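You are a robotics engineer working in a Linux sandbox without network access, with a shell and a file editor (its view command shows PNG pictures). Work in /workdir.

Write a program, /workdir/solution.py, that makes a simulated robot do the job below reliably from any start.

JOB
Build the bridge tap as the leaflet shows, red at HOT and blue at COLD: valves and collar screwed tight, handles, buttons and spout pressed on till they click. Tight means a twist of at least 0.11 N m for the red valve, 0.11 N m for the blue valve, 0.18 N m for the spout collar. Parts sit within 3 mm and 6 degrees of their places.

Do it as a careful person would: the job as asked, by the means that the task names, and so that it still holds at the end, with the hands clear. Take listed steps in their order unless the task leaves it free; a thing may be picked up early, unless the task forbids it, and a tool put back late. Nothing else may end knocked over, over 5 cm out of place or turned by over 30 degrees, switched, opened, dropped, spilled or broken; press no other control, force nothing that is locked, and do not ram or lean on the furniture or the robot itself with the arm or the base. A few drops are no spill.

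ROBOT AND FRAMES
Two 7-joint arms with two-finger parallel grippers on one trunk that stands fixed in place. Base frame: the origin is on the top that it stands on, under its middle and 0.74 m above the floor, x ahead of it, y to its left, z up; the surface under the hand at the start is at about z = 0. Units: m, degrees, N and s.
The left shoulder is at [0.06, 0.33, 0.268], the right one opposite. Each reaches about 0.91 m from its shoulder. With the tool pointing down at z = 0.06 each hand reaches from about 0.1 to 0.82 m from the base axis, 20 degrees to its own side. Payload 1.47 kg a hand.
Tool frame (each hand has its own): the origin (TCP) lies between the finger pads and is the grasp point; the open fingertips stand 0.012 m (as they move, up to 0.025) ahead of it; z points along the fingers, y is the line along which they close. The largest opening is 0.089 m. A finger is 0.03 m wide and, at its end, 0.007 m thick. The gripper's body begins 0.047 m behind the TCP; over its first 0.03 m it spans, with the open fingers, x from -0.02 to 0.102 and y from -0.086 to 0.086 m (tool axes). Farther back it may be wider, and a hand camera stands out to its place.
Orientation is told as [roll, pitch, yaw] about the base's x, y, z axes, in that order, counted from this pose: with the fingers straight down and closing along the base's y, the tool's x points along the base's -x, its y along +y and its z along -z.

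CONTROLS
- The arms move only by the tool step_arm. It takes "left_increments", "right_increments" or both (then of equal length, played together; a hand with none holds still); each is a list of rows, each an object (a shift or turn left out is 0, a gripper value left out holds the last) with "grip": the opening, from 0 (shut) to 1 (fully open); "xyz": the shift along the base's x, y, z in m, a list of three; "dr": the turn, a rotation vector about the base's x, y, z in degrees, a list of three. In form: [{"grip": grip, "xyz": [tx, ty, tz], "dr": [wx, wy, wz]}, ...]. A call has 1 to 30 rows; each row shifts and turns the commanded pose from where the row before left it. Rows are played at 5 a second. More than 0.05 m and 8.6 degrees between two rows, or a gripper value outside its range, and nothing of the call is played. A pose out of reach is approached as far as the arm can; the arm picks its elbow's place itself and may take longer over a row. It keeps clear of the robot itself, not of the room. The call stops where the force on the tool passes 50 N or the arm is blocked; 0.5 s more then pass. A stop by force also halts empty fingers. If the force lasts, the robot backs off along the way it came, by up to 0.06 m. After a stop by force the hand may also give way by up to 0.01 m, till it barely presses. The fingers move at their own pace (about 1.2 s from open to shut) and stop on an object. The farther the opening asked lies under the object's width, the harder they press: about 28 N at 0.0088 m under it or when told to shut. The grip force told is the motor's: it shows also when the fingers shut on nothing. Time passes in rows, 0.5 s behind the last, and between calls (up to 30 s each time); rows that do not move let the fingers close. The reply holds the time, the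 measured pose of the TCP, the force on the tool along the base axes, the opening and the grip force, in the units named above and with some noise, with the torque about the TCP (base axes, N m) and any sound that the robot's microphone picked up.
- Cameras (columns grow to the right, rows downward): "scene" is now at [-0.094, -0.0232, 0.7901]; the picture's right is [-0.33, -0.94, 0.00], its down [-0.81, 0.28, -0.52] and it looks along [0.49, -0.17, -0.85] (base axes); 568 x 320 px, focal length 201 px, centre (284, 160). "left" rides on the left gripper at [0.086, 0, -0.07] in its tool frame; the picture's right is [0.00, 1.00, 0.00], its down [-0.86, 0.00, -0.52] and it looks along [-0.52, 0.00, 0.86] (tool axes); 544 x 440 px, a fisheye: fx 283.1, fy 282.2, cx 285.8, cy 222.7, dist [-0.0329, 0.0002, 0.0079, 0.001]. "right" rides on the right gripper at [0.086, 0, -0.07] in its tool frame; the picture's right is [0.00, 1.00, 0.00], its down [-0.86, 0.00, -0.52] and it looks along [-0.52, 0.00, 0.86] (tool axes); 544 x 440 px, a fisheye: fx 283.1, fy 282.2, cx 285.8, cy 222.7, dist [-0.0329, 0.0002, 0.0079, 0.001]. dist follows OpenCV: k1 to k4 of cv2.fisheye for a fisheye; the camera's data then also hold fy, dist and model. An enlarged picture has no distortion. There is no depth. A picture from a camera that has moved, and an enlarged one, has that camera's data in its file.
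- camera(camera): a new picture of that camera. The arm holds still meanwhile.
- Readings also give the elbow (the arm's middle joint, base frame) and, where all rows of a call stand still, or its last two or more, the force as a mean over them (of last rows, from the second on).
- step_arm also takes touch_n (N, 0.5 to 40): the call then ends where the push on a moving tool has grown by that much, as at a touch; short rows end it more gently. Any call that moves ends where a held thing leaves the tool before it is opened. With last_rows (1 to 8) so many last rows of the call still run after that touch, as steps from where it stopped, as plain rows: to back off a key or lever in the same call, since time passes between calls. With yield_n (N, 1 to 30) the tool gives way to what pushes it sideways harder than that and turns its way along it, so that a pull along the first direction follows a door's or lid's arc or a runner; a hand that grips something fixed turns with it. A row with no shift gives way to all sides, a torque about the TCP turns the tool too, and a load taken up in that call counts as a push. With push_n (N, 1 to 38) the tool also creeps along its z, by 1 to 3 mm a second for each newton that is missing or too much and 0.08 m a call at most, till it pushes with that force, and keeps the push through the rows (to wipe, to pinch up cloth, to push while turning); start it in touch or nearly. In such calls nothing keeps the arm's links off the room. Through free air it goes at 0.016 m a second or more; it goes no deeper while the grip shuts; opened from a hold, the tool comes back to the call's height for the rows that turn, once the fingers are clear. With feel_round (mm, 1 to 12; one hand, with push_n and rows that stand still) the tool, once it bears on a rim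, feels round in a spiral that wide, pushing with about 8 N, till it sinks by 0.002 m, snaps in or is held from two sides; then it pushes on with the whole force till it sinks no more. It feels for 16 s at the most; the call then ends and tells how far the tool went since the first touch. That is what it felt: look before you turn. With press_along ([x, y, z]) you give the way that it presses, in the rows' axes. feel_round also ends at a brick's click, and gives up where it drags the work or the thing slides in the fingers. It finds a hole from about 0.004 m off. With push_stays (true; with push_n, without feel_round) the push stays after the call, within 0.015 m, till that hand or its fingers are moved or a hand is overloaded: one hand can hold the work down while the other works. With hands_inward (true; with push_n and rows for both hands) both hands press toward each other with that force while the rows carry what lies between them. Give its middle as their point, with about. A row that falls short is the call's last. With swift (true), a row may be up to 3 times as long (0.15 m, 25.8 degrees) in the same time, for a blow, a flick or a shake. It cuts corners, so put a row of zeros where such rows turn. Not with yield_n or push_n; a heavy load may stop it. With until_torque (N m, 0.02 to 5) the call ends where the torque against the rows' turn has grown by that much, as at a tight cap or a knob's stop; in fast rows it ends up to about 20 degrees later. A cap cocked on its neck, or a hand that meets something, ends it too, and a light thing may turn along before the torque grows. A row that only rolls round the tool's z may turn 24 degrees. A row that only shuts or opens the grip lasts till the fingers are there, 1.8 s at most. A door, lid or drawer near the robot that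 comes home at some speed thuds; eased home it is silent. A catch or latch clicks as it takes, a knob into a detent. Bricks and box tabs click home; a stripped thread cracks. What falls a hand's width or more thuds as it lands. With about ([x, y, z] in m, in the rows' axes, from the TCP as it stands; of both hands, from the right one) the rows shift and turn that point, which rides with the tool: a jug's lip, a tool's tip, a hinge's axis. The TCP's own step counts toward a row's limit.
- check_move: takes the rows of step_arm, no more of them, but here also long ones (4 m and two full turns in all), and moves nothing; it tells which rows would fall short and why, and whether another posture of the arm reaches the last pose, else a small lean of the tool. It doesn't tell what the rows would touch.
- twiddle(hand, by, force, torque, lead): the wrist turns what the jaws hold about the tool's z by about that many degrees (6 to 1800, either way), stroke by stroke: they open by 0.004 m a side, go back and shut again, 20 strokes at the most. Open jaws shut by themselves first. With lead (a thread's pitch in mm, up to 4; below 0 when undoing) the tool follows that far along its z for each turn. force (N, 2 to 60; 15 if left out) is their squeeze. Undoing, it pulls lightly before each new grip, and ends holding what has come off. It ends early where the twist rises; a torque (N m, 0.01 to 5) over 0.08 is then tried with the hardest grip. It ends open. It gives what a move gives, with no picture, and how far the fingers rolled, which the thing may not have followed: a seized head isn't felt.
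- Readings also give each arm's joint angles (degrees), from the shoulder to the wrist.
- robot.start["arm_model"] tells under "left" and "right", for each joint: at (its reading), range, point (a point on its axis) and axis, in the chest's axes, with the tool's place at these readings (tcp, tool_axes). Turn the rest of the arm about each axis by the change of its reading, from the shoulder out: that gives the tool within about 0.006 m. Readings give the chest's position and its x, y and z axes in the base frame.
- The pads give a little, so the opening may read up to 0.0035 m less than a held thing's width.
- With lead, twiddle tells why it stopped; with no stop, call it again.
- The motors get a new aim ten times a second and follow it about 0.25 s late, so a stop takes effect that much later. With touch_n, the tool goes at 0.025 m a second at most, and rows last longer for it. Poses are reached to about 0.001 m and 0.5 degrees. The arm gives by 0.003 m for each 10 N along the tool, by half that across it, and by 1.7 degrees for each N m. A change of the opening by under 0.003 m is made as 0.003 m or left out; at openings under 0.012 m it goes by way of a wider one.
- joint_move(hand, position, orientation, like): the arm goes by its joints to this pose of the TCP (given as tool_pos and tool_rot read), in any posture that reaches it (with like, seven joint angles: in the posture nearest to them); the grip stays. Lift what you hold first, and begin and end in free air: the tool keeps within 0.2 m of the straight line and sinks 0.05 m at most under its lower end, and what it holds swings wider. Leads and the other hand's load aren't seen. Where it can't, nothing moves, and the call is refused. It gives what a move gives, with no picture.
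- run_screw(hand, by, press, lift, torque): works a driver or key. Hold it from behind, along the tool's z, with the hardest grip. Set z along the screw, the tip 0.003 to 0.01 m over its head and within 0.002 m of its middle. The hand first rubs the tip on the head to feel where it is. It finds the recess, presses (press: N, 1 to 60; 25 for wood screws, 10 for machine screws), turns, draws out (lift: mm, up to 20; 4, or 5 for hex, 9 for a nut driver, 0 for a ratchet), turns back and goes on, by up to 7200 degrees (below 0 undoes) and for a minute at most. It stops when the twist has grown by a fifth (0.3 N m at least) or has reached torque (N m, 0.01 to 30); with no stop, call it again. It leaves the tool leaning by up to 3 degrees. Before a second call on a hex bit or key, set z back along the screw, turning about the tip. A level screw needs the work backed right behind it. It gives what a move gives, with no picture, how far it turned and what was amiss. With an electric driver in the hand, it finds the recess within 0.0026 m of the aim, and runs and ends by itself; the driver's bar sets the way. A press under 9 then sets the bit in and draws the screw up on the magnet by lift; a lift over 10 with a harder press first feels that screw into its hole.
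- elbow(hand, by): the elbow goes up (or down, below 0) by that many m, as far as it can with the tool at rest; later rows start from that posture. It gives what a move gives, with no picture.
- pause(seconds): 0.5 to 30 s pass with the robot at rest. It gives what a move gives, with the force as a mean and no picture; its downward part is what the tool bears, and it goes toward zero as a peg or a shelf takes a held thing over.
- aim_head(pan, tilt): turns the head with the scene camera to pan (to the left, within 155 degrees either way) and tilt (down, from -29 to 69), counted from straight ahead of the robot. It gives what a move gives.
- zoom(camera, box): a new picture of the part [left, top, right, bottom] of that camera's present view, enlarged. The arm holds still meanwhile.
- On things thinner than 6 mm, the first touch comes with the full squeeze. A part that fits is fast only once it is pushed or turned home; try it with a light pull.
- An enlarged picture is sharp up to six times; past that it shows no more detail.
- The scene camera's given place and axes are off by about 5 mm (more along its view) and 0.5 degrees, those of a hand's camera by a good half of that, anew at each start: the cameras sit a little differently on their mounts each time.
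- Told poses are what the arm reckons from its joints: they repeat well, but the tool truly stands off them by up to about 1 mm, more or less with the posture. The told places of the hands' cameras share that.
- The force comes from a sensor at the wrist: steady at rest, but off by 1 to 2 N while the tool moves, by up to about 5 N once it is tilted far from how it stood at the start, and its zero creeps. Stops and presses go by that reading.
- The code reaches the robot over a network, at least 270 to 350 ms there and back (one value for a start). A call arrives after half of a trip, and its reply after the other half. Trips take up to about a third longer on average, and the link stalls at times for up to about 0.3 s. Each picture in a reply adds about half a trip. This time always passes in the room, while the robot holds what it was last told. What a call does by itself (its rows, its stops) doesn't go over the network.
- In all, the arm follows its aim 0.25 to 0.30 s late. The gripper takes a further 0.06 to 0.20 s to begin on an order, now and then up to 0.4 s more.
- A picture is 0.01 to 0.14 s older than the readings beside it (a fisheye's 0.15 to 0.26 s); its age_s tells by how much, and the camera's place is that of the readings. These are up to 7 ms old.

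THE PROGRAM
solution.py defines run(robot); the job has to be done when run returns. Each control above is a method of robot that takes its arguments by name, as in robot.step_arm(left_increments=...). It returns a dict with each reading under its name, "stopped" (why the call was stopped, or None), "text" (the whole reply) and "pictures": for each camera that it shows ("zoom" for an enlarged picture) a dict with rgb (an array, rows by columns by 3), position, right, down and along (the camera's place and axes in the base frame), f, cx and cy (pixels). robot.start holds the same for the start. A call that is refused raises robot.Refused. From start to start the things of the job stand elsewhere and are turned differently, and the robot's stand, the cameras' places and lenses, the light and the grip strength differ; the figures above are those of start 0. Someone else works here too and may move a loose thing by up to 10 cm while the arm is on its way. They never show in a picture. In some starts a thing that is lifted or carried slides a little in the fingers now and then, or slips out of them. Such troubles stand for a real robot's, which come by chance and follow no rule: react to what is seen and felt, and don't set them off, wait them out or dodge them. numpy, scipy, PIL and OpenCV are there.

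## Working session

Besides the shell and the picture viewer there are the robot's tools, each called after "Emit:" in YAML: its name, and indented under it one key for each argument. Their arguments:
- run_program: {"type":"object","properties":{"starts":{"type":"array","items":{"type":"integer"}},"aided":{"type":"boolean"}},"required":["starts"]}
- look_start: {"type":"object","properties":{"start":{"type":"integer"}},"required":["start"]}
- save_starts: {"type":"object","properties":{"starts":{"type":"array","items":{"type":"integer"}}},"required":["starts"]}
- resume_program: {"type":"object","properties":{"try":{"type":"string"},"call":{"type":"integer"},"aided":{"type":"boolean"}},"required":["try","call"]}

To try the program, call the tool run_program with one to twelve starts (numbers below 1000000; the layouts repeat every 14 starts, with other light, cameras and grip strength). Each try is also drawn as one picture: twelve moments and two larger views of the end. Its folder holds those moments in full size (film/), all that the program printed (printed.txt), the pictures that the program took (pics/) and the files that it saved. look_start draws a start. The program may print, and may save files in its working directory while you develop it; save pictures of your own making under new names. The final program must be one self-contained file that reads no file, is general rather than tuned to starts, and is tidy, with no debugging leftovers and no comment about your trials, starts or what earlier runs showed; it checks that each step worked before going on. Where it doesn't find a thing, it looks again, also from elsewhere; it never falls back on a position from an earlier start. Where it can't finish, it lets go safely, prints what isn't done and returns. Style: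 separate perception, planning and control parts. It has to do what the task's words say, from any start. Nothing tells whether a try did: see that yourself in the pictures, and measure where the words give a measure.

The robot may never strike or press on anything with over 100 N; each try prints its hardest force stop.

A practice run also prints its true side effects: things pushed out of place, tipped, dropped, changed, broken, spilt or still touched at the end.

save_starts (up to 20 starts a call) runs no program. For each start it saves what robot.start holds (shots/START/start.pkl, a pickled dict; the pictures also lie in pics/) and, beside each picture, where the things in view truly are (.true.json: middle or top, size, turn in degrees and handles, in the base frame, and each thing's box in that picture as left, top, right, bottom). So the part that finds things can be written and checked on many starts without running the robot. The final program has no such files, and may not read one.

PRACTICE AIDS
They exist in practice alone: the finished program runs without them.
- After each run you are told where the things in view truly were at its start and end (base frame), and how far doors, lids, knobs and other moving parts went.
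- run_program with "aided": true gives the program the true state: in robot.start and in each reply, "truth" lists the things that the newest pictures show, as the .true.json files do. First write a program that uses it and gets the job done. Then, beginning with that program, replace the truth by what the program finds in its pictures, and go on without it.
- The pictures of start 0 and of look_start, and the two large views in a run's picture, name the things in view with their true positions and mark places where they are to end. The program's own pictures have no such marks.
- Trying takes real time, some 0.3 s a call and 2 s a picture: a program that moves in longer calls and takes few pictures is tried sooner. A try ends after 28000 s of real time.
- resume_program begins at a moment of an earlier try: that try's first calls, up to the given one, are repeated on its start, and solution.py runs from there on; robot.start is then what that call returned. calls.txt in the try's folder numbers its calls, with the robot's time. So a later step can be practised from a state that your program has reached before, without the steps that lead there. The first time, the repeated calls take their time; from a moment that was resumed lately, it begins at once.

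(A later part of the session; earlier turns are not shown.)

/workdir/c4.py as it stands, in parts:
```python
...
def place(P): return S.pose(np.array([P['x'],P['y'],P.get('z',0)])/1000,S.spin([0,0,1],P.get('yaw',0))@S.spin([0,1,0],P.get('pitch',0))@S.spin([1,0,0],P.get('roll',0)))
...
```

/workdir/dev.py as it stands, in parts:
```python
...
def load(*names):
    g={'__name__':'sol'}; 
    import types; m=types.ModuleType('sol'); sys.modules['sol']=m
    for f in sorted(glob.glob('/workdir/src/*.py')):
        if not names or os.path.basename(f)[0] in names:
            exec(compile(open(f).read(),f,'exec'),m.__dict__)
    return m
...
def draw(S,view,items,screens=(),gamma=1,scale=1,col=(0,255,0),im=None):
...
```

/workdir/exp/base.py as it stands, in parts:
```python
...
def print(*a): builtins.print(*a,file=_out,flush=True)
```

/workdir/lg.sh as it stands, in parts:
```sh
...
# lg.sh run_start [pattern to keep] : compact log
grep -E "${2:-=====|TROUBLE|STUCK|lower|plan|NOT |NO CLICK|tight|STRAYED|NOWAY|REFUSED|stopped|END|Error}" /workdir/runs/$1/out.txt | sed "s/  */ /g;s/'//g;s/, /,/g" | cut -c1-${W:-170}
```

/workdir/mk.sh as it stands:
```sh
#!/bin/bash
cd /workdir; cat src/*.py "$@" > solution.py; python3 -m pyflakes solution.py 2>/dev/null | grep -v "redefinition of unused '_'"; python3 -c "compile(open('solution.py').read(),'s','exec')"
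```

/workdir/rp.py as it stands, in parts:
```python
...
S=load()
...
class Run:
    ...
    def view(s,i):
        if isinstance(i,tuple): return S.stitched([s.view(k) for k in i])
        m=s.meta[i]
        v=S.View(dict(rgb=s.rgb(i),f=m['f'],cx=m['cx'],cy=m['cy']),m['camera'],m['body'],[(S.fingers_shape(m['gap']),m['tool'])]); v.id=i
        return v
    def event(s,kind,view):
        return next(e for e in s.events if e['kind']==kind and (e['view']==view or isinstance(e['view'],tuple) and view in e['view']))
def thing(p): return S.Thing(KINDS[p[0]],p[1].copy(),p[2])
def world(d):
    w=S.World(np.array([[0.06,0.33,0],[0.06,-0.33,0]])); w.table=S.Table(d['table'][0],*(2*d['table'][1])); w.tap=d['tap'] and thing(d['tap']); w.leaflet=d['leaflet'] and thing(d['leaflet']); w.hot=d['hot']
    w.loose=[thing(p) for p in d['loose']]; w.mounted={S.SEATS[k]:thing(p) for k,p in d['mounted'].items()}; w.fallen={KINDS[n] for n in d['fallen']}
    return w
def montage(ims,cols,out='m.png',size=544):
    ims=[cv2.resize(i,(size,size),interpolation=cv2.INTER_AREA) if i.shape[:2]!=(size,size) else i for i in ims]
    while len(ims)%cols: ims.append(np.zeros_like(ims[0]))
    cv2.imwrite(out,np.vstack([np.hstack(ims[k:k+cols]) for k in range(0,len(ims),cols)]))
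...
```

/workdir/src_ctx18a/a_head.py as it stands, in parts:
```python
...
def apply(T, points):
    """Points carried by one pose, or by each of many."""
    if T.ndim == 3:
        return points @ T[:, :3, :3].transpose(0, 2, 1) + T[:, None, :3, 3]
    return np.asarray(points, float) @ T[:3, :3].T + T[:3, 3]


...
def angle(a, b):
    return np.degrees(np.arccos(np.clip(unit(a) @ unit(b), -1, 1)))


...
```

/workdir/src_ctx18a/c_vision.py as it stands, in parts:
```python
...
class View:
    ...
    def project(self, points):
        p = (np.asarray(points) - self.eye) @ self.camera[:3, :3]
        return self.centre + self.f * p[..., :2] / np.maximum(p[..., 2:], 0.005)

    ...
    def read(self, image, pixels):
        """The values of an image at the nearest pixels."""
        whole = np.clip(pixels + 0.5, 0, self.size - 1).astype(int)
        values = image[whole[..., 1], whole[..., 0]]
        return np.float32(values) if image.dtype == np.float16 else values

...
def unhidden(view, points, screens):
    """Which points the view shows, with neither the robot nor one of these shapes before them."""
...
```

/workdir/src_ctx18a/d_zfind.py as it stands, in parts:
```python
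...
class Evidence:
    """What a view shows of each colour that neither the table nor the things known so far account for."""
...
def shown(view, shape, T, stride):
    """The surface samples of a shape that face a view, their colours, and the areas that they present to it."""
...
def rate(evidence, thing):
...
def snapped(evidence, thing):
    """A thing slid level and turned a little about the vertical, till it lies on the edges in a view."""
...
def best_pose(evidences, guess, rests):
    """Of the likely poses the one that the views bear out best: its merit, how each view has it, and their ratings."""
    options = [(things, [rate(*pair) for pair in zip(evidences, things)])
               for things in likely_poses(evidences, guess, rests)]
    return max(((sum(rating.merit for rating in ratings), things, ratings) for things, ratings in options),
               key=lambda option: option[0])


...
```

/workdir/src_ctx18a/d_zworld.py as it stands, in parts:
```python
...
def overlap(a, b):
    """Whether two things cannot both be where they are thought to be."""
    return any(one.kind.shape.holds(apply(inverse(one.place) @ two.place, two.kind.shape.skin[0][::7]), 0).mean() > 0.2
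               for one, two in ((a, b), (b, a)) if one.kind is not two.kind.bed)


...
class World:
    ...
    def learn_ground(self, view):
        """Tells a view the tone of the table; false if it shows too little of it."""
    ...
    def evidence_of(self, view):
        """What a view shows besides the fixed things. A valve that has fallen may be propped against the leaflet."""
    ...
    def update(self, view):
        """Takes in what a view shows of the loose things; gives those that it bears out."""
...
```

```bash
cd /workdir && for s in 3 5 1; do echo "--- $s"; awk '/=====/{p=($0 ~ /bush/)} p' runs/070_start$s/out.txt | sed "s/  */ /g;s/'//g" | cut -c1-150 | tail -32; done
```

```text
--- 3
 132.2 ===== nylon bush
 144.7 view 21 1.1s spout collar 0.60, nylon bush 1.83 | missing 
 144.7 plan [420.3 -444.4 12.5] tilt 0 right RELAY>0 cost 0.7 gap 42.0 lean 0/0 1.1s
 157.8 view 22 2.1s nylon bush 1.65 | missing 
 157.8 again [-0.1 0.6 0.0][0.0 0.0 0.0]
 168.7 held 23 [0.0 0.1 0.2][-0.1 -0.6 -0.0] 0.78
 168.7 picked gap 0.0287 27.9
 182.9 let go [368.5 -281.1 51.7] tilt 45 lowest 33.9
 201.7 INJECT board [368.5 -281.1 51.7] 0.004
 208.0 view 24 10.3s red valve 0.53 | missing [nylon bush]
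 224.9 view (25, 26, 27, 28) 9.5s valve block 1.70, spout block 0.53, valve shroud 1.85, valve shroud 1.78, spout collar 1.80, cross handle 1.53, cros
 251.1 view 29 2.1s spout 1.57, valve shroud 1.82, spout collar 1.75 | missing [nylon bush]
 251.1 UNDER
 261.4 view 30 2.5s spout collar 1.74, nylon bush 1.54 | missing 
 278.1 view 31 4.3s cross handle 1.66, red valve 0.62 | missing [nylon bush]
 293.9 view (32, 33, 34, 35) 13.3s spout block 1.55, spout 1.56, valve shroud 1.86, valve shroud 1.82, spout collar 1.80, red button 1.83, blue button
 321.2 view (36, 37, 38, 39) 15.5s valve shroud 1.69, red button 1.81, blue button 1.74, red button 1.47 | missing [red valve, nylon bush]
 350.8 view (40, 41, 42, 43) 14.5s valve block 1.81, valve shroud 1.79, cross handle 1.58, red valve 1.66, red button 1.83, blue button 1.82 | missing
 380.1 view (44, 45, 46, 47) 2.3s spout 1.57 | missing [nylon bush]
 380.1 UNDER
 397.4 view 48 3.5s spout collar 1.77, valve shroud 1.74, valve shroud 0.61, red valve 0.50, blue button 1.66, nylon bush 1.53 | missing 
 412.6 view 49 5.8s cross handle 1.65, red valve 0.60 | missing [nylon bush]
 426.9 view 50 2.0s valve shroud 1.81, red valve 1.69, red button 1.85, blue button 1.79 | missing [nylon bush]
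 426.9 SETUP the nylon bush was not found
 426.9 TROUBLE the nylon bush was not found [_run, locate] call 180
--- 5
 247.3 ===== nylon bush
 254.1 view 25 1.5s spout collar 1.81, nylon bush 1.76 | missing 
 254.1 plan [388.6 -365.8 12.5] tilt 0 right RELAY>0 cost 0.8 gap 42.0 lean 0/0 2.4s
 277.2 view 26 2.1s spout collar 0.51, nylon bush 1.69 | missing 
 277.2 again [-0.7 -0.5 0.0][0.0 0.0 0.0]
 287.1 held 27 [0.2 -0.0 0.5][0.0 -0.3 0.0] 0.78
 287.1 picked gap 0.0296 27.9
 313.4 INJECT board [262.7 -153.8 100.2] 0.004
 321.5 view 28 2.3s valve shroud 0.58, blue valve 1.66 | missing [nylon bush]
 336.0 view (29, 30, 31, 32) 16.6s valve block 1.80, spout block 1.61, valve shroud 1.81, spout collar 1.73, cross handle 1.59, red button 1.91, blue 
 366.6 view (33, 34, 35, 36) 13.7s valve shroud 1.82, spout 1.57, spout collar 1.82, valve shroud 1.78, blue valve 1.65 | missing [nylon bush]
 366.6 UNDER
 399.2 view 37 3.8s valve shroud 1.87, spout collar 1.76, nylon bush(fallen) 0.37 | missing 
 415.5 view 38 4.3s spout collar 1.77, blue valve 1.68, nylon bush(fallen) 0.70 | missing 
 427.6 view 39 6.4s valve shroud 1.80, spout collar 1.65, blue valve 1.64, red valve 1.56, nylon bush(fallen) 0.70 | missing 
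 454.3 reconsider [40, 41] nylon bush tilt 115 -> None 6.6s
 454.3 LOCATED None truth ([220.0 -147.0 44.0], [10.6 -1.2 -2.2], 81)
 472.6 view 42 4.9s blue valve 1.68, nylon bush(fallen) 0.35 | missing 
 480.8 view 43 3.7s valve shroud 1.83, spout collar 1.65, blue valve 1.67, red button 1.86, red valve 1.53, nylon bush(fallen) 0.36 | missing 
 510.1 reconsider [44, 45] nylon bush tilt 82 -> None 5.7s
 510.1 LOCATED None truth ([220.0 -147.0 44.0], [4.3 -2.1 0.3], 81)
 520.3 view (46, 47, 48, 49) 8.5s valve block 1.79, valve shroud 1.81, spout collar 1.68, cross handle 1.59, blue valve 1.63, red button 1.88, red val
 539.2 view 50 3.8s blue valve 1.67, nylon bush(fallen) 0.46 | missing 
 575.6 reconsider [51, 52] nylon bush tilt 81 -> None 7.3s
 575.6 LOCATED None truth ([220.0 -147.0 44.0], [1.7 1.1 0.1], 81)
 588.9 view (53, 54, 55, 56) 8.1s valve block 1.69, valve shroud 1.79, spout collar 1.77, cross handle 1.61, blue valve 1.66, blue button 1.80, red bu
 588.9 SETUP the nylon bush was not found
 588.9 TROUBLE the nylon bush was not found [_run, locate] call 277
--- 1
 313.6 ===== nylon bush
 320.1 view 36 1.5s nylon bush 1.86, blue valve 1.64 | missing 
 320.1 plan [533.6 -323.2 12.5] tilt 0 right RELAY>0 cost 0.5 gap 42.0 lean 0/0 3.0s
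 331.1 view 37 1.6s nylon bush 1.63 | missing 
 331.1 again [0.7 -1.1 0.0][0.0 0.0 0.0]
 340.9 held 38 [-2.1 -0.1 1.1][0.0 -1.0 0.0] 0.75
 340.9 picked gap 0.0292 27.5
 352.8 let go [260.7 -4.8 51.9] tilt 45 lowest 34.1
 368.5 INJECT board [260.7 -4.8 51.9] 0.004
 376.8 view 39 3.1s valve shroud 1.71, cross handle 1.51, red button 1.85, red valve 1.64, blue button 1.75 | missing [nylon bush]
 385.4 view (40, 41, 42, 43) 15.6s valve block 1.78, valve shroud 1.86, valve shroud 1.83, spout collar 1.76, blue valve 1.61, cross handle 1.52, red 
 413.7 view (44, 45, 46, 47) 17.4s spout block 1.64, valve block 1.72, spout 1.60, valve shroud 1.88, spout collar 1.91, valve shroud 0.50, cross hand
 413.7 UNDER
 443.9 view 48 12.1s valve shroud 1.77, valve shroud 0.50, blue valve 1.62, cross handle 1.45 | missing [nylon bush]
 471.3 view 49 6.0s valve shroud 1.87, spout collar 1.69, red button 1.66 | missing [nylon bush]
 487.6 view (50, 51, 52, 53) 13.6s valve block 1.75, cross handle 1.54, red valve 1.64, cross handle 1.50, blue button 1.80, red button 1.82 | missing
 513.9 view 54 13.2s valve shroud 1.89 | missing [nylon bush]
 539.0 view (55, 56, 57, 58) 15.1s valve block 1.74, valve shroud 1.84, valve shroud 1.80, cross handle 1.60, red valve 1.70 | missing [nylon bush]
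 578.3 view (59, 60, 61, 62) 14.6s spout 1.49, blue valve 1.64 | missing [nylon bush]
 578.3 UNDER
 604.1 view 63 4.0s blue valve 1.62, nylon bush 1.52 | missing 
 621.6 view 64 13.6s valve shroud 0.37, red button 1.71, blue button 1.62 | missing [nylon bush]
 640.1 view 65 3.6s valve shroud 1.87, spout collar 1.81, red button 1.69 | missing [nylon bush]
 640.1 SETUP the nylon bush was not found
 640.1 TROUBLE the nylon bush was not found [_run, locate] call 262
```

```bash
cd /workdir && export OMP_NUM_THREADS=1 OPENBLAS_NUM_THREADS=1 && ./mk.sh && cat dev.py | head -20 && timeout 500 python3 rp.py 070_start3 24 30 31 070_start1 39 63 64; cp solution_plain_065.py solution.py
```

```text
import glob,pickle,numpy as np,cv2,sys,os
def load(*names):
    g={'__name__':'sol'}; 
    import types; m=types.ModuleType('sol'); sys.modules['sol']=m
    for f in sorted(glob.glob('/workdir/src/*.py')):
        if not names or os.path.basename(f)[0] in names:
            exec(compile(open(f).read(),f,'exec'),m.__dict__)
    return m
def told(p):
    T=np.eye(4);R=np.column_stack([p['right'],p['down'],p['along']]);u,_,v=np.linalg.svd(R);T[:3,:3]=u@v;T[:3,3]=p['position'];return T
from scipy.spatial.transform import Rotation as Rot
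def tool(st,h):
    T=np.eye(4);T[:3,:3]=Rot.from_euler('xyz',st[h+'_tool_rot'],degrees=True).as_matrix()@np.diag([-1.,1,-1]);T[:3,3]=st[h+'_tool_pos'];return T
def draw(S,view,items,screens=(),gamma=1,scale=1,col=(0,255,0),im=None):
    if im is None:
        im=(255*np.clip(view.rgb[...,::-1]/255.,0,1)**gamma).astype(np.uint8).copy()
        if scale!=1: im=cv2.resize(im,None,fx=scale,fy=scale,interpolation=cv2.INTER_CUBIC)
    for it in items:
        px=it if isinstance(it,np.ndarray) else S.Trace(view,it[0],it[1],screens,most=1500).pixels(it[1])
        for u in px: cv2.circle(im,tuple((((u+0.5)*scale-0.5)*16).astype(int)),8,col,-1,cv2.LINE_AA,4)
```

View /workdir/m.png

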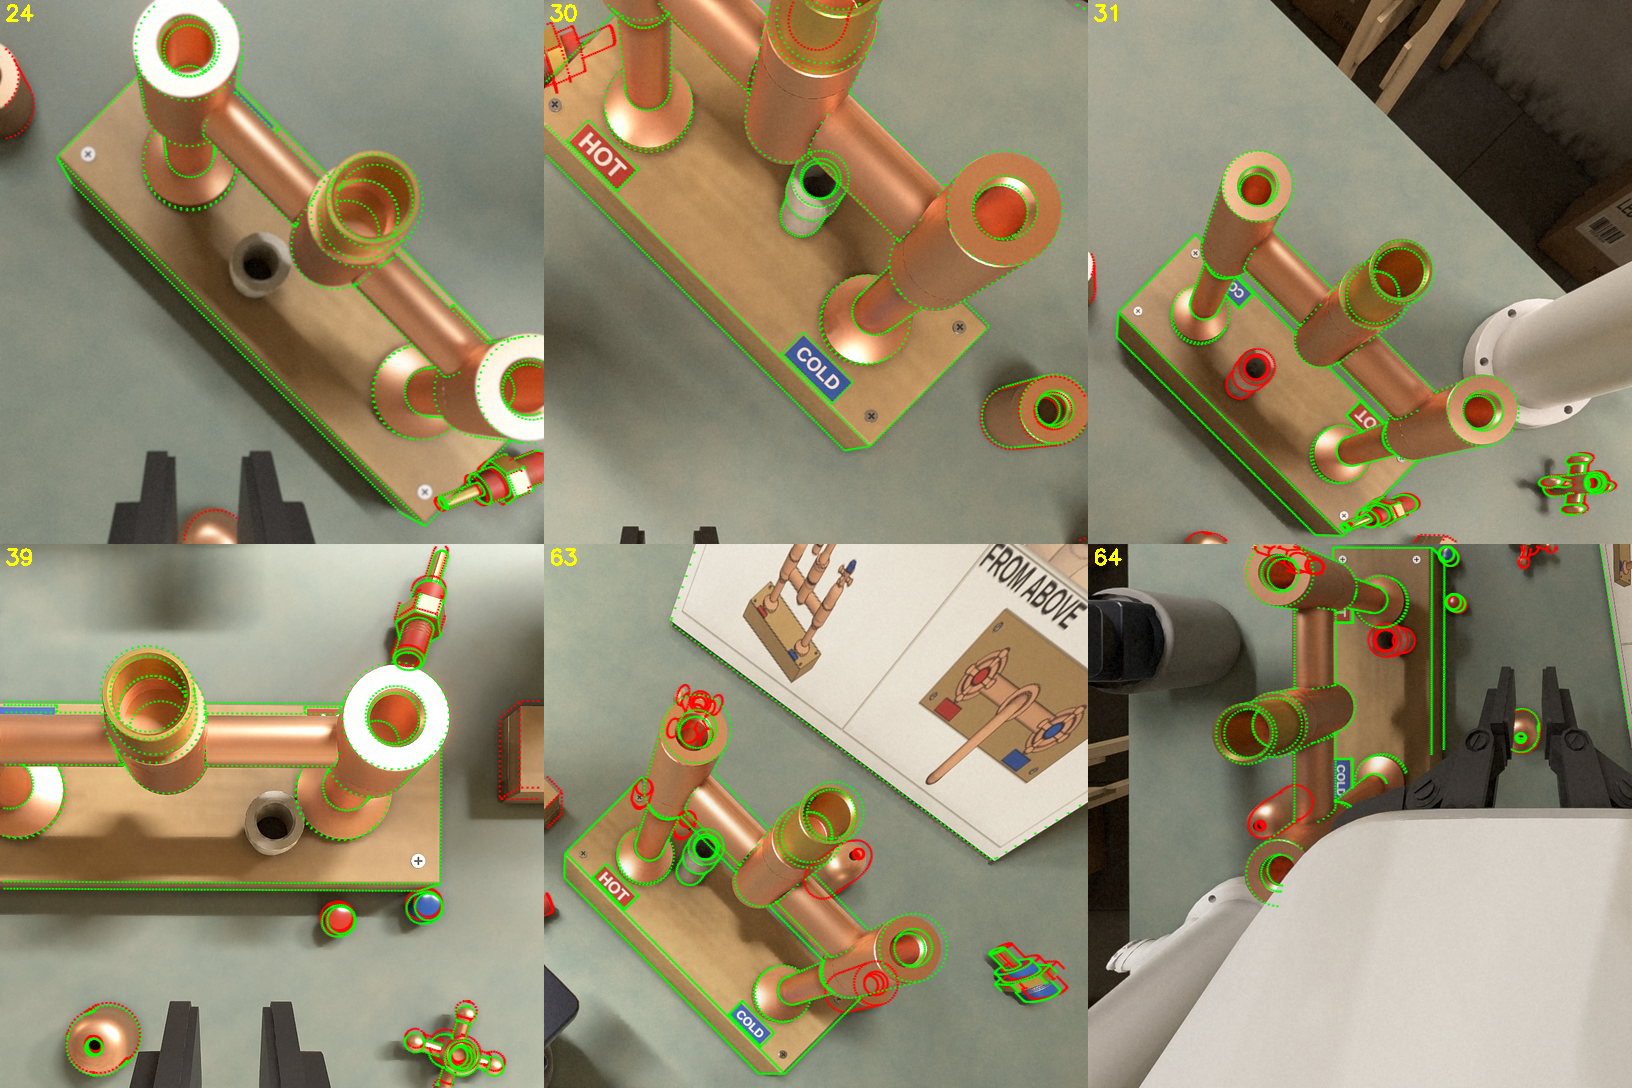

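```bash
cd /workdir && sed -n 1,110p src/c_vision.py; grep -n "BUSH" src/b_parts.py; sed -n '/^BUSH/,/^[A-Z]/p' src/b_parts.py
```

```text
# ======================================================================
# PERCEPTION
# ======================================================================

# Each colour as a stretch between two pairs of colour ratios, counted from the table's, and its width.
HUES = {"table": ((0, 0), (0.1, 0.07), 0.08), "copper": ((0.12, -0.015), (0.72, 0.215), 0.09),
        "wood": ((0.22, 0.11), (0.42, 0.2), 0.065), "brass": ((0.15, 0.13), (0.4, 0.36), 0.12),
        "red": ((0.75, 0), (1.7, 0.13), 0.17), "blue": ((-0.15, -0.24), (-0.8, -0.52), 0.17),
        "white": ((0.02, -0.08), (0.16, 0), 0.08), "paper": ((0.1, -0.04), (0.24, 0.06), 0.075)}


class View:
    """A picture without distortion, with its camera's pose (x right, y down, z along).

    body holds spheres that covered the robot when it was taken, screens the shapes and poses
    of the fingers in front of the camera, and ground the tone that the table has for this camera.
    """

    def __init__(self, picture, camera, body=np.zeros((0, 4)), screens=(), ground=None):
        self.rgb, self.camera, self.body, self.screens = picture["rgb"], camera, body, tuple(screens)
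        self.f, self.centre = picture["f"], np.array([picture["cx"], picture["cy"]]) - 0.5
        self.size, self.ground, self.slopes = np.array(self.rgb.shape[1::-1]), ground, {}
        self.mast = [(MAST, np.eye(4))] if len(body) else []

    @property
    def eye(self):
        return self.camera[:3, 3]

    def tones(self):
        """Brightness and two colour ratios, on a log scale so that shade matters little."""
        log = cv2.GaussianBlur(np.log(self.rgb.astype(np.float32) + 24), (0, 0), 0.8)
        r, g, b = np.moveaxis(log, 2, 0)
        return np.dstack([(r + g + b) / 3 * 0.6, (r - g) * 1.3, (g - b) * 0.7])

    def likeness(self):
        """For each pixel and each of the colours, how much it looks like it: 0 to 1."""
        light, ratios = self.tones[..., 0] - self.ground[0], self.tones[..., 1:] - self.ground[1:]
        maps = {"dark": np.clip(-(light + 0.45) / 0.15, 0, 1)}
        for colour, (start, end, width) in HUES.items():
            off, run = ratios - np.float32(start), np.float32(end) - np.float32(start)
            off -= np.clip(off @ run / (run @ run), 0, 1)[..., None] * run
            maps[colour] = 1 / (1 + ((off[..., 0] ** 2 + off[..., 1] ** 2) / width ** 2) ** 2)
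        reach = min(int(0.035 * self.f / self.eye[2]), 120)
        around = cv2.medianBlur(np.uint8(np.clip(light * 100 + 128, 0, 255)), 2 * reach + 1)
        bright = np.clip((light - (around.astype(np.float32) - 128) / 100 - 0.03) / 0.07, 0, 1)
        maps["table"] = np.maximum(maps["table"] * (1 - 0.8 * bright), 0.5 * maps["dark"])
        for metal in ("copper", "brass"):
            maps[metal] = np.maximum(maps[metal], 0.9 * bright * maps["white"])
        maps["paper"] = np.maximum(maps["paper"], 0.6 * (1 - maps["table"]))
        maps["white"] = np.maximum(maps["white"] * (0.6 + 0.4 * bright) * (1 - maps["dark"]), 0.9 * maps["table"])
        return np.dstack([np.float16(maps.pop(colour)) for colour in COLOURS])

    def slope(self, blur):
        """The change of the tones along columns and rows over a distance of so many pixels; the newest are kept."""
        blur = float(max(1, round(blur)))
        if blur not in self.slopes:
            self.slopes = dict(list(self.slopes.items())[-(1 if self.size[0] > 600 else 4):])
            slope = self.slopes[blur] = np.empty(self.tones.shape[:2] + (2, 3), np.float16)
            for k in range(3):
                soft = cv2.GaussianBlur(self.tones[..., k], (0, 0), blur) * (2.5 * blur)
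                slope[..., 0, k], slope[..., 1, k] = np.gradient(soft, axis=(1, 0))
        return self.slopes[blur]

    def blind(self):
        """Where the robot's arms and its mast are in the picture."""
        rays = self.rays(np.stack(np.meshgrid(*(np.arange(1.5, n, 4) for n in self.size)), -1))
        ends = self.eye + rays * np.minimum(self.eye[2] / np.maximum(-rays[..., 2:], 1e-3), 3)
        mask = np.uint8([blocked(self.eye, row, self.body + (0, 0, 0, 0.003)) for row in ends])
        mask = cv2.resize(mask, tuple(self.size), interpolation=cv2.INTER_NEAREST)
        return silhouette(self, MAST, np.eye(4), mask) > 0

    def sees(self, pixels):
        """Which pixels are in the picture and not on the robot."""
        return self.shows(pixels) & ~self.read(self.blind, pixels)

    def commonest_tone(self, pixels):
        tones = self.read(self.tones, pixels[::1 + len(pixels) // 1000])
        alike = cdist(tones * (0.1, 1, 1), tones * (0.1, 1, 1)) < 0.05
        return np.median(tones[alike[alike.sum(1).argmax()]], axis=0)

    def project(self, points):
        p = (np.asarray(points) - self.eye) @ self.camera[:3, :3]
        return self.centre + self.f * p[..., :2] / np.maximum(p[..., 2:], 0.005)

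    def rays(self, pixels):
        xy = (np.asarray(pixels, float) - self.centre) / self.f
        return unit(np.concatenate([xy, np.ones_like(xy[..., :1])], -1) @ self.camera[:3, :3].T)

    def shows(self, pixels):
        column, row = pixels[..., 0], pixels[..., 1]
        return (column > 2) & (row > 2) & (column < self.size[0] - 3) & (row < self.size[1] - 3)

    def scale(self, point):
        """Pixels for each metre at this point."""
        return self.f / max((point - self.eye) @ self.camera[:3, 2], 0.02)

    def read(self, image, pixels):
        """The values of an image at the nearest pixels."""
        whole = np.clip(pixels + 0.5, 0, self.size - 1).astype(int)
        values = image[whole[..., 1], whole[..., 0]]
        return np.float32(values) if image.dtype == np.float16 else values

    def sample(self, image, pixels):
        """The values of an image between pixels."""
        pixels = pixels.astype(np.float32)
        return cv2.remap(image, pixels[..., 0], pixels[..., 1], cv2.INTER_LINEAR,
                         borderMode=cv2.BORDER_REPLICATE)
225:BUSH = Kind("nylon bush", bush_shape(), 0, (BY_FLANGE, BY_SLEEVE), falls=((81, 0), (180, 0)))
231:PARTS = (SPOUT, RED_VALVE, BLUE_VALVE, HANDLE, COLLAR, SHROUD, BUSH, RED_BUTTON, BLUE_BUTTON)
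245:         Seat(BUSH, 0, 0.1296, 0.119, 0.114, 0.114),
BUSH = Kind("nylon bush", bush_shape(), 0, (BY_FLANGE, BY_SLEEVE), falls=((81, 0), (180, 0)))
COLLAR = Kind("spout collar", collar_shape(), 0, (Hold(0.0412, 0.0418, stretch((0, 1), (0, 25)), 12),),
```

```bash
cd /workdir && export OMP_NUM_THREADS=1 OPENBLAS_NUM_THREADS=1 && cat > t92.py <<'E'
from rp import *
cases=[('070_start3',(24,30,31,48,49),30),('070_start1',(39,48,49,54,63,64),63),('070_start5',(28,37,38,39,42,43,50),None)]
ims=[]
for name,vs,ref in cases:
    r=Run(name)
    if ref:
        e=r.event('update',ref); w=world(e['world']); b=[t for t in w.update(r.view(ref)) if t.kind is S.BUSH][0]
    else:
        e=r.event('update',50); w=world(e['world']); b=[t for t in w.update(r.view(50)) if t.kind is S.BUSH][0]
    print(name,(b.middle*1000).round(1))
    for i in vs:
        e=r.event('update',i); w=world(e['world']); v=r.view(i); w.learn_ground(v); ev=w.evidence_of(v)
        t=S.snapped(ev,b); ra=S.rate(ev,t)
        pts,cols,areas=S.shown(v,*t.screen,3); pts=S.apply(t.place,pts); idx=S.unhidden(v,pts,[x.screen for x in w.fixed]); px=v.project(pts[idx])
        if len(px)==0: continue
        print(' ',i,{k:round(float(x),2) for k,x in vars(ra).items() if k!='area'},'rgb',np.median(v.read(v.rgb,px),0),'ground',np.round(v.ground,2),'like',v.read(v.likeness,px).mean(0).round(2))
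print(S.COLOURS)
E
timeout 500 python3 t92.py
```

```text
070_start3 [ 365.5 -297.3   42. ]
  24 {'seen': 1.0, 'colour': 0.32, 'edges': 0.58, 'clear': 1.0, 'news': 0.1} rgb [100.  83.  59.] ground [ 2.96 -0.05  0.07] like [0.05 0.82 0.86 0.8  0.01 0.01 0.27 0.87 0.  ]
  30 {'seen': 0.88, 'colour': 0.69, 'edges': 0.6, 'clear': 1.0, 'news': 0.4} rgb [149.5 126.  100. ] ground [ 2.96 -0.    0.11] like [0.07 0.98 0.36 0.7  0.01 0.02 0.62 0.96 0.01]
  31 {'seen': 1.0, 'colour': 0.28, 'edges': 0.63, 'clear': 1.0, 'news': 0.04} rgb [87.  68.5 46. ] ground [3.04 0.   0.09] like [0.1  0.78 0.88 0.81 0.01 0.01 0.25 0.83 0.07]
  48 {'seen': 0.87, 'colour': 0.6, 'edges': 0.6, 'clear': 1.0, 'news': 0.3} rgb [141.  117.5  93. ] ground [ 2.97 -0.01  0.11] like [0.06 0.99 0.36 0.65 0.01 0.02 0.56 0.95 0.01]
  49 {'seen': 1.0, 'colour': 0.27, 'edges': 0.63, 'clear': 1.0, 'news': 0.04} rgb [100.  78.  53.] ground [ 3.1  -0.    0.09] like [0.1  0.78 0.89 0.78 0.01 0.01 0.23 0.81 0.08]
070_start1 [249.9   1.   42. ]
  39 {'seen': 1.0, 'colour': 0.19, 'edges': 0.65, 'clear': 1.0, 'news': 0.07} rgb [130. 106.  75.] ground [ 3.09 -0.03  0.08] like [0.04 0.73 0.92 0.81 0.01 0.01 0.16 0.77 0.  ]
  48 {'seen': 0.84, 'colour': 0.38, 'edges': 0.57, 'clear': 1.0, 'news': 0.16} rgb [129.  106.   78.5] ground [ 2.98 -0.03  0.1 ] like [0.06 0.91 0.61 0.6  0.02 0.01 0.34 0.82 0.01]
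  49 {'seen': 1.0, 'colour': 0.18, 'edges': 0.65, 'clear': 1.0, 'news': 0.01} rgb [116.5  92.   63. ] ground [ 3.14 -0.03  0.08] like [0.09 0.8  0.9  0.72 0.01 0.01 0.17 0.77 0.07]
  63 {'seen': 0.93, 'colour': 0.4, 'edges': 0.56, 'clear': 1.0, 'news': 0.17} rgb [99.5 81.  56.5] ground [ 2.96 -0.05  0.1 ] like [0.06 0.96 0.53 0.53 0.02 0.01 0.31 0.84 0.01]
  64 {'seen': 1.0, 'colour': 0.28, 'edges': 0.6, 'clear': 1.0, 'news': 0.01} rgb [72. 60. 42.] ground [ 2.8  -0.04  0.09] like [0.06 0.91 0.8  0.68 0.01 0.01 0.25 0.9  0.  ]
070_start5 [ 218.6 -148.    43.9]
  28 {'seen': 0.02, 'colour': 0.02, 'edges': 0.48, 'clear': 1.0, 'news': 0.0} rgb [133. 115.  85.] ground [ 3.   -0.11  0.08] like [0.02 0.96 0.65 0.35 0.04 0.01 0.02 0.61 0.  ]
  37 {'seen': 1.0, 'colour': 0.92, 'edges': 0.67, 'clear': 1.0, 'news': 0.69} rgb [191.5 189.5 166. ] ground [ 3.01 -0.12  0.09] like [0.08 1.   0.15 0.81 0.01 0.04 0.86 0.98 0.  ]
  38 {'seen': 0.72, 'colour': 0.69, 'edges': 0.54, 'clear': 1.0, 'news': 0.24} rgb [155. 144. 116.] ground [ 3.07 -0.11  0.08] like [0.15 0.9  0.5  0.81 0.01 0.03 0.56 0.91 0.  ]
  39 {'seen': 0.46, 'colour': 0.75, 'edges': 0.48, 'clear': 1.0, 'news': 0.33} rgb [189.5 186.5 163. ] ground [ 3.   -0.11  0.09] like [0.07 1.   0.13 0.71 0.02 0.03 0.76 0.93 0.  ]
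  42 {'seen': 0.71, 'colour': 0.72, 'edges': 0.53, 'clear': 1.0, 'news': 0.47} rgb [176. 172. 150.] ground [ 2.94 -0.11  0.09] like [0.07 1.   0.07 0.68 0.03 0.04 0.75 0.92 0.  ]
  43 {'seen': 0.62, 'colour': 0.74, 'edges': 0.54, 'clear': 1.0, 'news': 0.44} rgb [183. 178. 153.] ground [ 2.96 -0.11  0.09] like [0.07 1.   0.1  0.69 0.03 0.04 0.76 0.94 0.  ]
  50 {'seen': 0.82, 'colour': 0.81, 'edges': 0.56, 'clear': 1.0, 'news': 0.52} rgb [186. 181. 158.] ground [ 2.98 -0.11  0.09] like [0.08 1.   0.13 0.72 0.02 0.04 0.76 0.94 0.  ]
('table', 'copper', 'wood', 'brass', 'red', 'blue', 'white', 'paper', 'dark')
```

```bash
cd /workdir && export OMP_NUM_THREADS=1 OPENBLAS_NUM_THREADS=1 && cat > t93.py <<'E'
from rp import *
r=Run(sys.argv[1]); ims=[]
for i in map(int,sys.argv[2:]):
    e=r.event('reconsider',i); w=world(e['world']); th=thing(e['thing']); views=[r.view(k) for k in e['view']]
    w.loose=[o for o in w.loose if o.kind is not th.kind or not S.overlap(o,th)]
    evs=[S.Evidence(v,w.table,w.things) for v in views if w.learn_ground(v)]
    m,things,ratings=S.best_pose(evs,th,th.kind.rests+th.kind.falls)
    print(e['view'],len(evs),'guess',round(S.angle(th.place[:3,2],S.UP)),(th.middle*1000).round(1))
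    for ev,t,ra in zip(evs,things,ratings):
        print('  ',ev.view.id,round(S.angle(t.place[:3,2],S.UP)),(t.middle*1000).round(1),{k:round(float(x),2) for k,x in vars(ra).items() if k!='area'})
        ims.append(draw(S,ev.view,[t.screen],[x.screen for x in w.fixed],gamma=0.8))
montage(ims,3,size=400)
E
timeout 500 python3 t93.py 070_start5 40 44 51
```

```text
(40, 41) 2 guess 115 [ 220.6 -151.    48.1]
   40 81 [ 214.3 -148.8   43.9] {'seen': 0.97, 'colour': 0.52, 'edges': 0.31, 'clear': 1.0, 'news': 0.22}
   41 81 [ 214.2 -147.3   43.9] {'seen': 1.0, 'colour': 0.86, 'edges': 0.26, 'clear': 1.0, 'news': 0.57}
(44, 45) 2 guess 82 [ 215.3 -145.1   43.7]
   44 81 [ 217.4 -147.5   43.9] {'seen': 0.97, 'colour': 0.54, 'edges': 0.23, 'clear': 1.0, 'news': 0.22}
   45 81 [ 218.3 -147.1   43.9] {'seen': 1.0, 'colour': 0.78, 'edges': 0.21, 'clear': 0.85, 'news': 0.52}
(51, 52) 2 guess 81 [ 218.6 -148.    43.9]
   51 81 [ 215.9 -147.5   43.9] {'seen': 0.98, 'colour': 0.46, 'edges': 0.3, 'clear': 1.0, 'news': 0.18}
   52 81 [ 215.  -148.6   43.9] {'seen': 1.0, 'colour': 0.86, 'edges': 0.26, 'clear': 1.0, 'news': 0.61}
```

View /workdir/m.png

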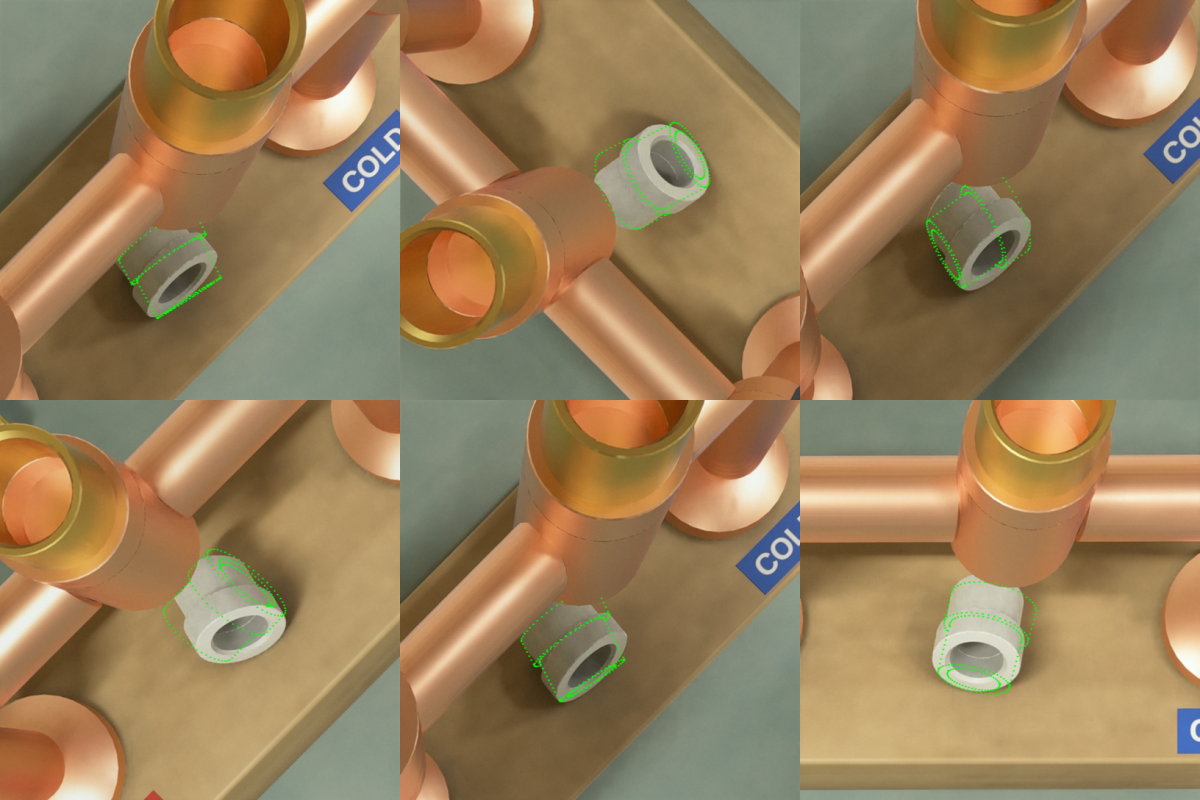

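```bash
cd /workdir && awk '/=====/{p=($0 ~ /bush/)} p' runs/070_start0/out.txt | sed "s/  */ /g;s/'//g" | cut -c1-170 | head -48; sed -n 195,249p src/b_parts.py
```

```text
 191.8 ===== nylon bush
 197.5 view 29 1.6s red valve 1.60, nylon bush 1.76 | missing 
 197.5 plan [283.7 -355.3 12.5] tilt 0 right RELAY>0 cost 2.1 gap 42.0 lean 15/15 3.8s
 215.2 view 30 2.0s nylon bush 1.64 | missing 
 215.2 again [-1.7 -1.6 0.0][0.0 0.0 0.0]
 225.5 held 31 [-2.8 0.1 1.8][-0.1 -0.4 0.0] 0.84
 225.5 picked gap 0.0299 27.6
 233.8 let go [293.3 -301.2 51.9] tilt 45 lowest 34.1
 251.2 INJECT board [293.3 -301.2 51.9] 0.004
 260.2 view 32 3.6s spout collar 1.76, red valve 1.57, nylon bush(fallen) 1.47 | missing 
 267.3 view 33 3.2s spout collar 1.77, red button 1.82, red valve 0.52, nylon bush(fallen) 1.51 | missing 
 290.1 reconsider [34, 35] nylon bush tilt 80 -> (tilt 81, [307.1 -277.7 43.9], 1.50) 6.1s
 290.1 LOCATED tilt 81 truth ([307.0 -279.0 44.0], [-0.1 -1.3 0.1], 81)
 300.7 view 36 3.6s spout collar 1.77, red valve 0.55, nylon bush(fallen) 1.51 | missing 
 307.6 view 37 2.7s spout collar 1.77, red valve 1.61, red button 1.83, nylon bush(fallen) 1.42 | missing 
 327.6 reconsider [38, 39, 40] nylon bush tilt 79 -> (tilt 81, [307.2 -277.8 43.9], 1.50) 8.7s
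 327.6 LOCATED tilt 81 truth ([307.0 -279.0 44.0], [-0.2 -1.2 0.1], 81)
 327.6 NO PLAN [307.2 -277.8 43.9] 95.6s
 327.6 DRAG [307.2 -277.8 43.9]
 369.0 reconsider [41] nylon bush tilt 81 -> None 0.4s
 369.0 NOT THERE
 382.1 view 42 3.7s spout collar 1.75, red button 1.81, red valve 0.47, nylon bush(fallen) 0.70 | missing 
 389.2 view 43 2.9s spout collar 1.76, red valve 1.59, red button 1.83, nylon bush(fallen) 1.39 | missing 
 423.8 reconsider [44, 45, 46] nylon bush tilt 81 -> (tilt 81, [307.0 -279.6 43.9], 1.50) 6.6s
 423.8 LOCATED tilt 81 truth ([307.0 -279.0 44.0], [-0.0 0.6 0.1], 81)
 423.8 NO PLAN [307.0 -279.6 43.9] 93.6s
 423.8 DRAG [307.0 -279.6 43.9]
 464.7 reconsider [47] nylon bush tilt 81 -> None 0.4s
 464.7 NOT THERE
 476.4 view 48 3.9s spout collar 1.75, red button 1.81, nylon bush(fallen) 0.70 | missing 
 483.8 view 49 2.6s spout collar 1.76, red valve 1.62, red button 1.83, nylon bush(fallen) 0.49 | missing 
 503.0 reconsider [50, 51, 52] nylon bush tilt 82 -> (tilt 45, [307.0 -277.0 47.2], 1.50) 10.6s
 503.0 LOCATED tilt 45 truth ([307.0 -279.0 44.0], [-0.0 -2.0 -3.2], 81)
 503.0 plan [307.0 -277.0 47.2] tilt 45 right RELAY>45 cost 3.1 gap 45.6 lean 0/45 70.2s
 541.4 again [0.0 0.0 0.0][0.0 0.0 0.0]
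 548.9 TROUBLE the right hand met something [_run, fetch, pick, creep] call 239
 554.0 held 54 [-2.9 0.0 -3.2][-0.0 2.7 -0.0] 0.12
 554.0 NOWAY [ -5. -29. 23. 170. 17. 38. -130.] [-18. 37. -3. 93. -13. 93. 116.] 6.1s [-0.0028 0.03 ]
 554.0 NOWAY [ -5. -29. 23. 170. 17. 38. -130.] [ -11. 12. 4. 129. 21. 32. -115.] 4.8s [-0.0028 0.03 ]
 554.0 NOWAY [ -5. -29. 23. 170. 17. 38. -130.] [ -4. 5. 15. 135. -2. 40. -32.] 4.6s [-0.0028 0.03 ]
 574.7 held 55 [-2.2 -0.2 -3.1][0.1 12.9 0.1] 0.11
 574.7 NOWAY [ -5. -29. 23. 170. 17. 38. -130.] [-18. 37. -4. 93. -13. 93. 116.] 6.2s [-0.0027 0.03 ]
 574.7 NOWAY [ -5. -29. 23. 170. 17. 38. -130.] [ -11. 12. 4. 129. 21. 32. -115.] 4.6s [-0.0027 0.03 ]
 574.7 NOWAY [ -5. -29. 23. 170. 17. 38. -130.] [ -4. 5. 15. 135. -2. 40. -32.] 5.1s [-0.0027 0.03 ]
 595.5 held 56 [-1.8 -0.3 -3.3][0.1 16.4 0.1] 0.16
 595.5 NOWAY [ -4. -28. 23. 170. 16. 38. -130.] [-17. 37. -4. 93. -13. 93. 116.] 6.1s [-0.0026 0.03 ]
 595.5 NOWAY [ -4. -28. 23. 170. 16. 38. -130.] [ -11. 12. 4. 129. 21. 32. -115.] 4.0s [-0.0026 0.03 ]
 595.5 NOWAY [ -4. -28. 23. 170. 16. 38. -130.] [ -4. 5. 15. 135. -2. 40. -32.] 3.6s [-0.0026 0.03 ]


MAST = mast_shape()
TAP = Kind("tap", tap_shape(), 180)
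LEAFLET = Kind("leaflet", leaflet_shape(), 360)
VALVE_BLOCK = Kind("valve block", Shape([Prism(rectangle(-55, 55, -25, 25), 0, 20)], 0.003), 180,
                   hole=(0.028, 0, 0.008))
SPOUT_BLOCK = Kind("spout block", Shape([Prism(rectangle(-60, 60, -35, 35), 0, 40)], 0.003), 180,
                   hole=(0.031, 0, 0.01))
BY_HEXAGON = Hold(0.024, 0.0278, stretch((0, 20.5), (0, 29.5)), 6, about_axis(*range(0, 360, 15)))
BY_THREAD = Hold(0.0178, 0.0178, stretch((0, 2), (0, 19)), 6)
BY_ENDS = Hold(0.064, 0.067, np.outer((0, 0.066), UP), 2,
               tuple(spin(UP, 30 + turn) @ spin((1, 0, 0), 90 + skew + flip)
                     for turn in (0, 60, 120) for skew in (0, -7, 7, -14, 14, -21, 21) for flip in (0, 180)))
BY_HEAD = Hold(0.019, 0.019, stretch((0, 8), (0, 14)), 4, firm=False)
BY_FLANGE = Hold(0.03, 0.03, stretch((0, 16), (0, 25)), 6)
BY_SLEEVE = Hold(0.0252, 0.0252, stretch((0, 1), (0, 9)), 6, shape=bush_shape())
BY_BALLS = Hold(0.044, 0.0455, stretch((0, 11), (0, 13)), 3, about_axis(45, 135, 225, 315))
BY_TIPS = Hold(0.0597, 0.0597, stretch((0, 11), (0, 13)), 3, about_axis(0, 90, 180, 270))
BY_PIPE = Hold(0.022, 0.022, stretch((0, 45), (0, 110), (3.8, 129), (14.6, 145.4), (31, 156)), 20,
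               about_axis(0, 90, 180, 270), shape=spout_shape())
RED_VALVE, BLUE_VALVE = (Kind(f"{colour} valve", valve_shape(colour), 60, (BY_HEXAGON, BY_ENDS, BY_THREAD),
                              rests=((0, 0), (90, 30)), leans=((30, 30), (47, 30), (64, 30), (116, 30), (135, 30)),
                              bed=VALVE_BLOCK) for colour in ("red", "blue"))
RED_BUTTON, BLUE_BUTTON = (Kind(f"{colour} index button", button_shape(colour), 0, (BY_HEAD,),
                                falls=((48, 0), (90, 0), (180, 0))) for colour in ("red", "blue"))
SHROUD = Kind("valve shroud", shroud_shape(), 0, (Hold(0.037, 0.0375, stretch((0, 7), (0, 21)), 9),),
              falls=((93, 0), (180, 0)), count=2)
HANDLE = Kind("cross handle", handle_shape(), 90, (BY_BALLS, BY_TIPS), falls=((180, 0),),
              leans=tuple(itertools.product((28, 50, 130, 152), (0, 45))), count=2)
BUSH = Kind("nylon bush", bush_shape(), 0, (BY_FLANGE, BY_SLEEVE), falls=((81, 0), (180, 0)))
COLLAR = Kind("spout collar", collar_shape(), 0, (Hold(0.0412, 0.0418, stretch((0, 1), (0, 25)), 12),),
              falls=((90, 0), (180, 0)))
SPOUT = Kind("swan neck spout", spout_shape(), 360, (BY_PIPE,), falls=((90, 90), (90, -90)), leans=(),
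             bed=SPOUT_BLOCK)
BLOCKS = (SPOUT_BLOCK, VALVE_BLOCK)
PARTS = (SPOUT, RED_VALVE, BLUE_VALVE, HANDLE, COLLAR, SHROUD, BUSH, RED_BUTTON, BLUE_BUTTON)
PILLAR_SPACING = 0.09
SUMMIT = np.array([0.05, 0, 0.1555])
LABEL = np.array([-0.039, PILLAR_SPACING, 0.03])

# The steps of the leaflet, in its order.
SEATS = (Seat(RED_VALVE, 1, 0.115, 0.108, 0.101, 0.095, pitch=0.002, tight=0.11),
         Seat(BLUE_VALVE, -1, 0.115, 0.108, 0.101, 0.095, pitch=0.002, tight=0.11),
         Seat(SHROUD, 1, 0.161, 0.116, 0.115, 0.115),
         Seat(SHROUD, -1, 0.161, 0.116, 0.115, 0.115),
         Seat(HANDLE, 1, 0.161, 0.151, 0.151, 0.1498, clicks=True),
         Seat(HANDLE, -1, 0.161, 0.151, 0.151, 0.1498, clicks=True),
         Seat(RED_BUTTON, 1, 0.172, 0.1685, 0.1682, 0.167, clicks=True),
         Seat(BLUE_BUTTON, -1, 0.172, 0.1685, 0.1682, 0.167, clicks=True),
         Seat(BUSH, 0, 0.1296, 0.119, 0.114, 0.114),
         Seat(COLLAR, 0, 0.139, 0.1245, 0.1245, 0.12, pitch=0.0015, tight=0.18),
         Seat(SPOUT, 0, 0.1453, 0.1165, 0.1165, 0.1155, clicks=True))
```

```bash
cd /workdir && sed -n 1,60p src/b_parts.py | grep -n "leans" ; grep -n '"white"' src/*.py; sed -n '/^class Trace/,/^def fit/p' src/c_vision.py; sed -n '/^def best_supported/,/^$/p' src/c_vision.py; cat > t94.py <<'E'
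import glob,pickle,collections
c=collections.Counter()
for d in sorted(glob.glob('runs/0[4-7]*/log.pkl')):
    try: ev=pickle.load(open(d,'rb'))['events']
    except Exception as e: continue
    n=len(glob.glob(d[:-7]+'pics/*_zoom.png'))
    for e in ev:
        if e['kind']=='reconsider' and len(e['view'])>1 and n>=max(e['view']): c[e['thing'][0]]+=1
print(c)
E
python3 t94.py
```

```text
src/a_head.py:24:COLOURS = ("table", "copper", "wood", "brass", "red", "blue", "white", "paper", "dark")
src/b_parts.py:44:                        colour="white")])
src/c_vision.py:9:        "white": ((0.02, -0.08), (0.16, 0), 0.08), "paper": ((0.1, -0.04), (0.24, 0.06), 0.075)}
src/c_vision.py:50:            maps[metal] = np.maximum(maps[metal], 0.9 * bright * maps["white"])
src/c_vision.py:52:        maps["white"] = np.maximum(maps["white"] * (0.6 + 0.4 * bright) * (1 - maps["dark"]), 0.9 * maps["table"])
class Trace:
    """The edges that a shape at a pose makes in a view, kept in a frame that can then be moved."""

    def __init__(self, view, shape, T, screens=(), frame=None, most=300):
        sight = apply(inverse(T), view.eye) - shape.points
        left, right = (shape.left * sight).sum(1) > 0, (shape.right * sight).sum(1) > 0
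        index = np.flatnonzero((left != right) | (shape.sharp & left))
        index = index[view.shows(view.project(apply(T, shape.points[index])))]
        index = index[::1 + len(index) // (2 * most)]
        index = index[unhidden(view, apply(T, shape.points[index]), ((shape, T), *screens))]
        local = np.eye(4) if frame is None else inverse(frame) @ T
        self.view, self.scale = view, view.scale(apply(T, shape.middle))
        self.points, self.tangents = apply(local, shape.points[index]), shape.tangents[index] @ local[:3, :3].T

    def __len__(self):
        return len(self.points)

    def keep(self, chosen):
        self.points, self.tangents = self.points[chosen], self.tangents[chosen]
        return self

    def pixels(self, T):
        return self.view.project(apply(T, self.points))

    def drawn(self, T):
        """The pixels of the edges and their normals there, for one pose of the frame or for many."""
        pixels = self.pixels(T)
        along = unit(self.view.project(apply(T, self.points + self.tangents * 1e-4)) - pixels)
        return pixels, along[..., ::-1] * (-1, 1)

    def support(self, T, blur):
        """How well the picture's edges, blurred by a length, bear out each point: 0 to 1."""
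        pixels, normals = self.drawn(T)
        slope = self.view.read(self.view.slope(blur * self.scale), pixels)
        across = (slope[..., 0, :] * normals[..., :1] + slope[..., 1, :] * normals[..., 1:]) ** 2
        along = (slope[..., 0, :] * normals[..., 1:] - slope[..., 1, :] * normals[..., :1]) ** 2
        return across.sum(-1) / (across.sum(-1) + 4 * along.sum(-1) + 0.01)

    def nearest_edges(self, T, reach):
        """For each point the offset (pixels) of the likeliest edge within reach, and its weight."""
        pixels, normals = self.drawn(T)
        offsets = np.arange(-np.ceil(reach) - 2, np.ceil(reach) + 3)
        line, along = pixels[:, None] + normals[:, None] * offsets[:, None], normals[:, None, ::-1] * (1, -1)
        tones = sum(self.view.sample(self.view.tones, line + along * s) for s in (-1.2, 0, 1.2)) / 3
        strength = np.linalg.norm(tones[:, 2:] - tones[:, :-2], axis=2)
        before, middle, after = strength[:, :-2], strength[:, 1:-1], strength[:, 2:]
        merit = np.where((middle >= before) & (middle > after), middle / (middle + 0.06), 0)
        best = (merit * np.exp(-0.7 * (offsets[2:-2] / reach) ** 2)).argmax(1)
        a, b, c, merit = (values[np.arange(len(best)), best] for values in (before, middle, after, merit))
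        fraction = np.clip(0.5 * (a - c) / np.minimum(a - 2 * b + c, -1e-9), -0.5, 0.5)
        return offsets[2:-2][best] + fraction, np.where(b > 0.018, merit, 0)


def best_supported(traces, poses, blur, penalties=0.0):
    """The one of many poses at which the traces lie best on edges."""
    batches = np.array_split(np.asarray(poses), 1 + len(poses) // 500)
    sums = [sum(trace.support(batch, blur).sum(1) for trace in traces) for batch in batches]
    return poses[(np.concatenate(sums) - penalties).argmax()]


def fit(traces, place, count, reaches):
def best_supported(traces, poses, blur, penalties=0.0):
    """The one of many poses at which the traces lie best on edges."""
    batches = np.array_split(np.asarray(poses), 1 + len(poses) // 500)
    sums = [sum(trace.support(batch, blur).sum(1) for trace in traces) for batch in batches]
    return poses[(np.concatenate(sums) - penalties).argmax()]

Counter({'blue index button': 53, 'red index button': 46, 'valve shroud': 36, 'spout collar': 33, 'cross handle': 32, 'nylon bush': 31, 'swan neck spout': 8, 'blue valve': 3, 'red valve': 2})
```

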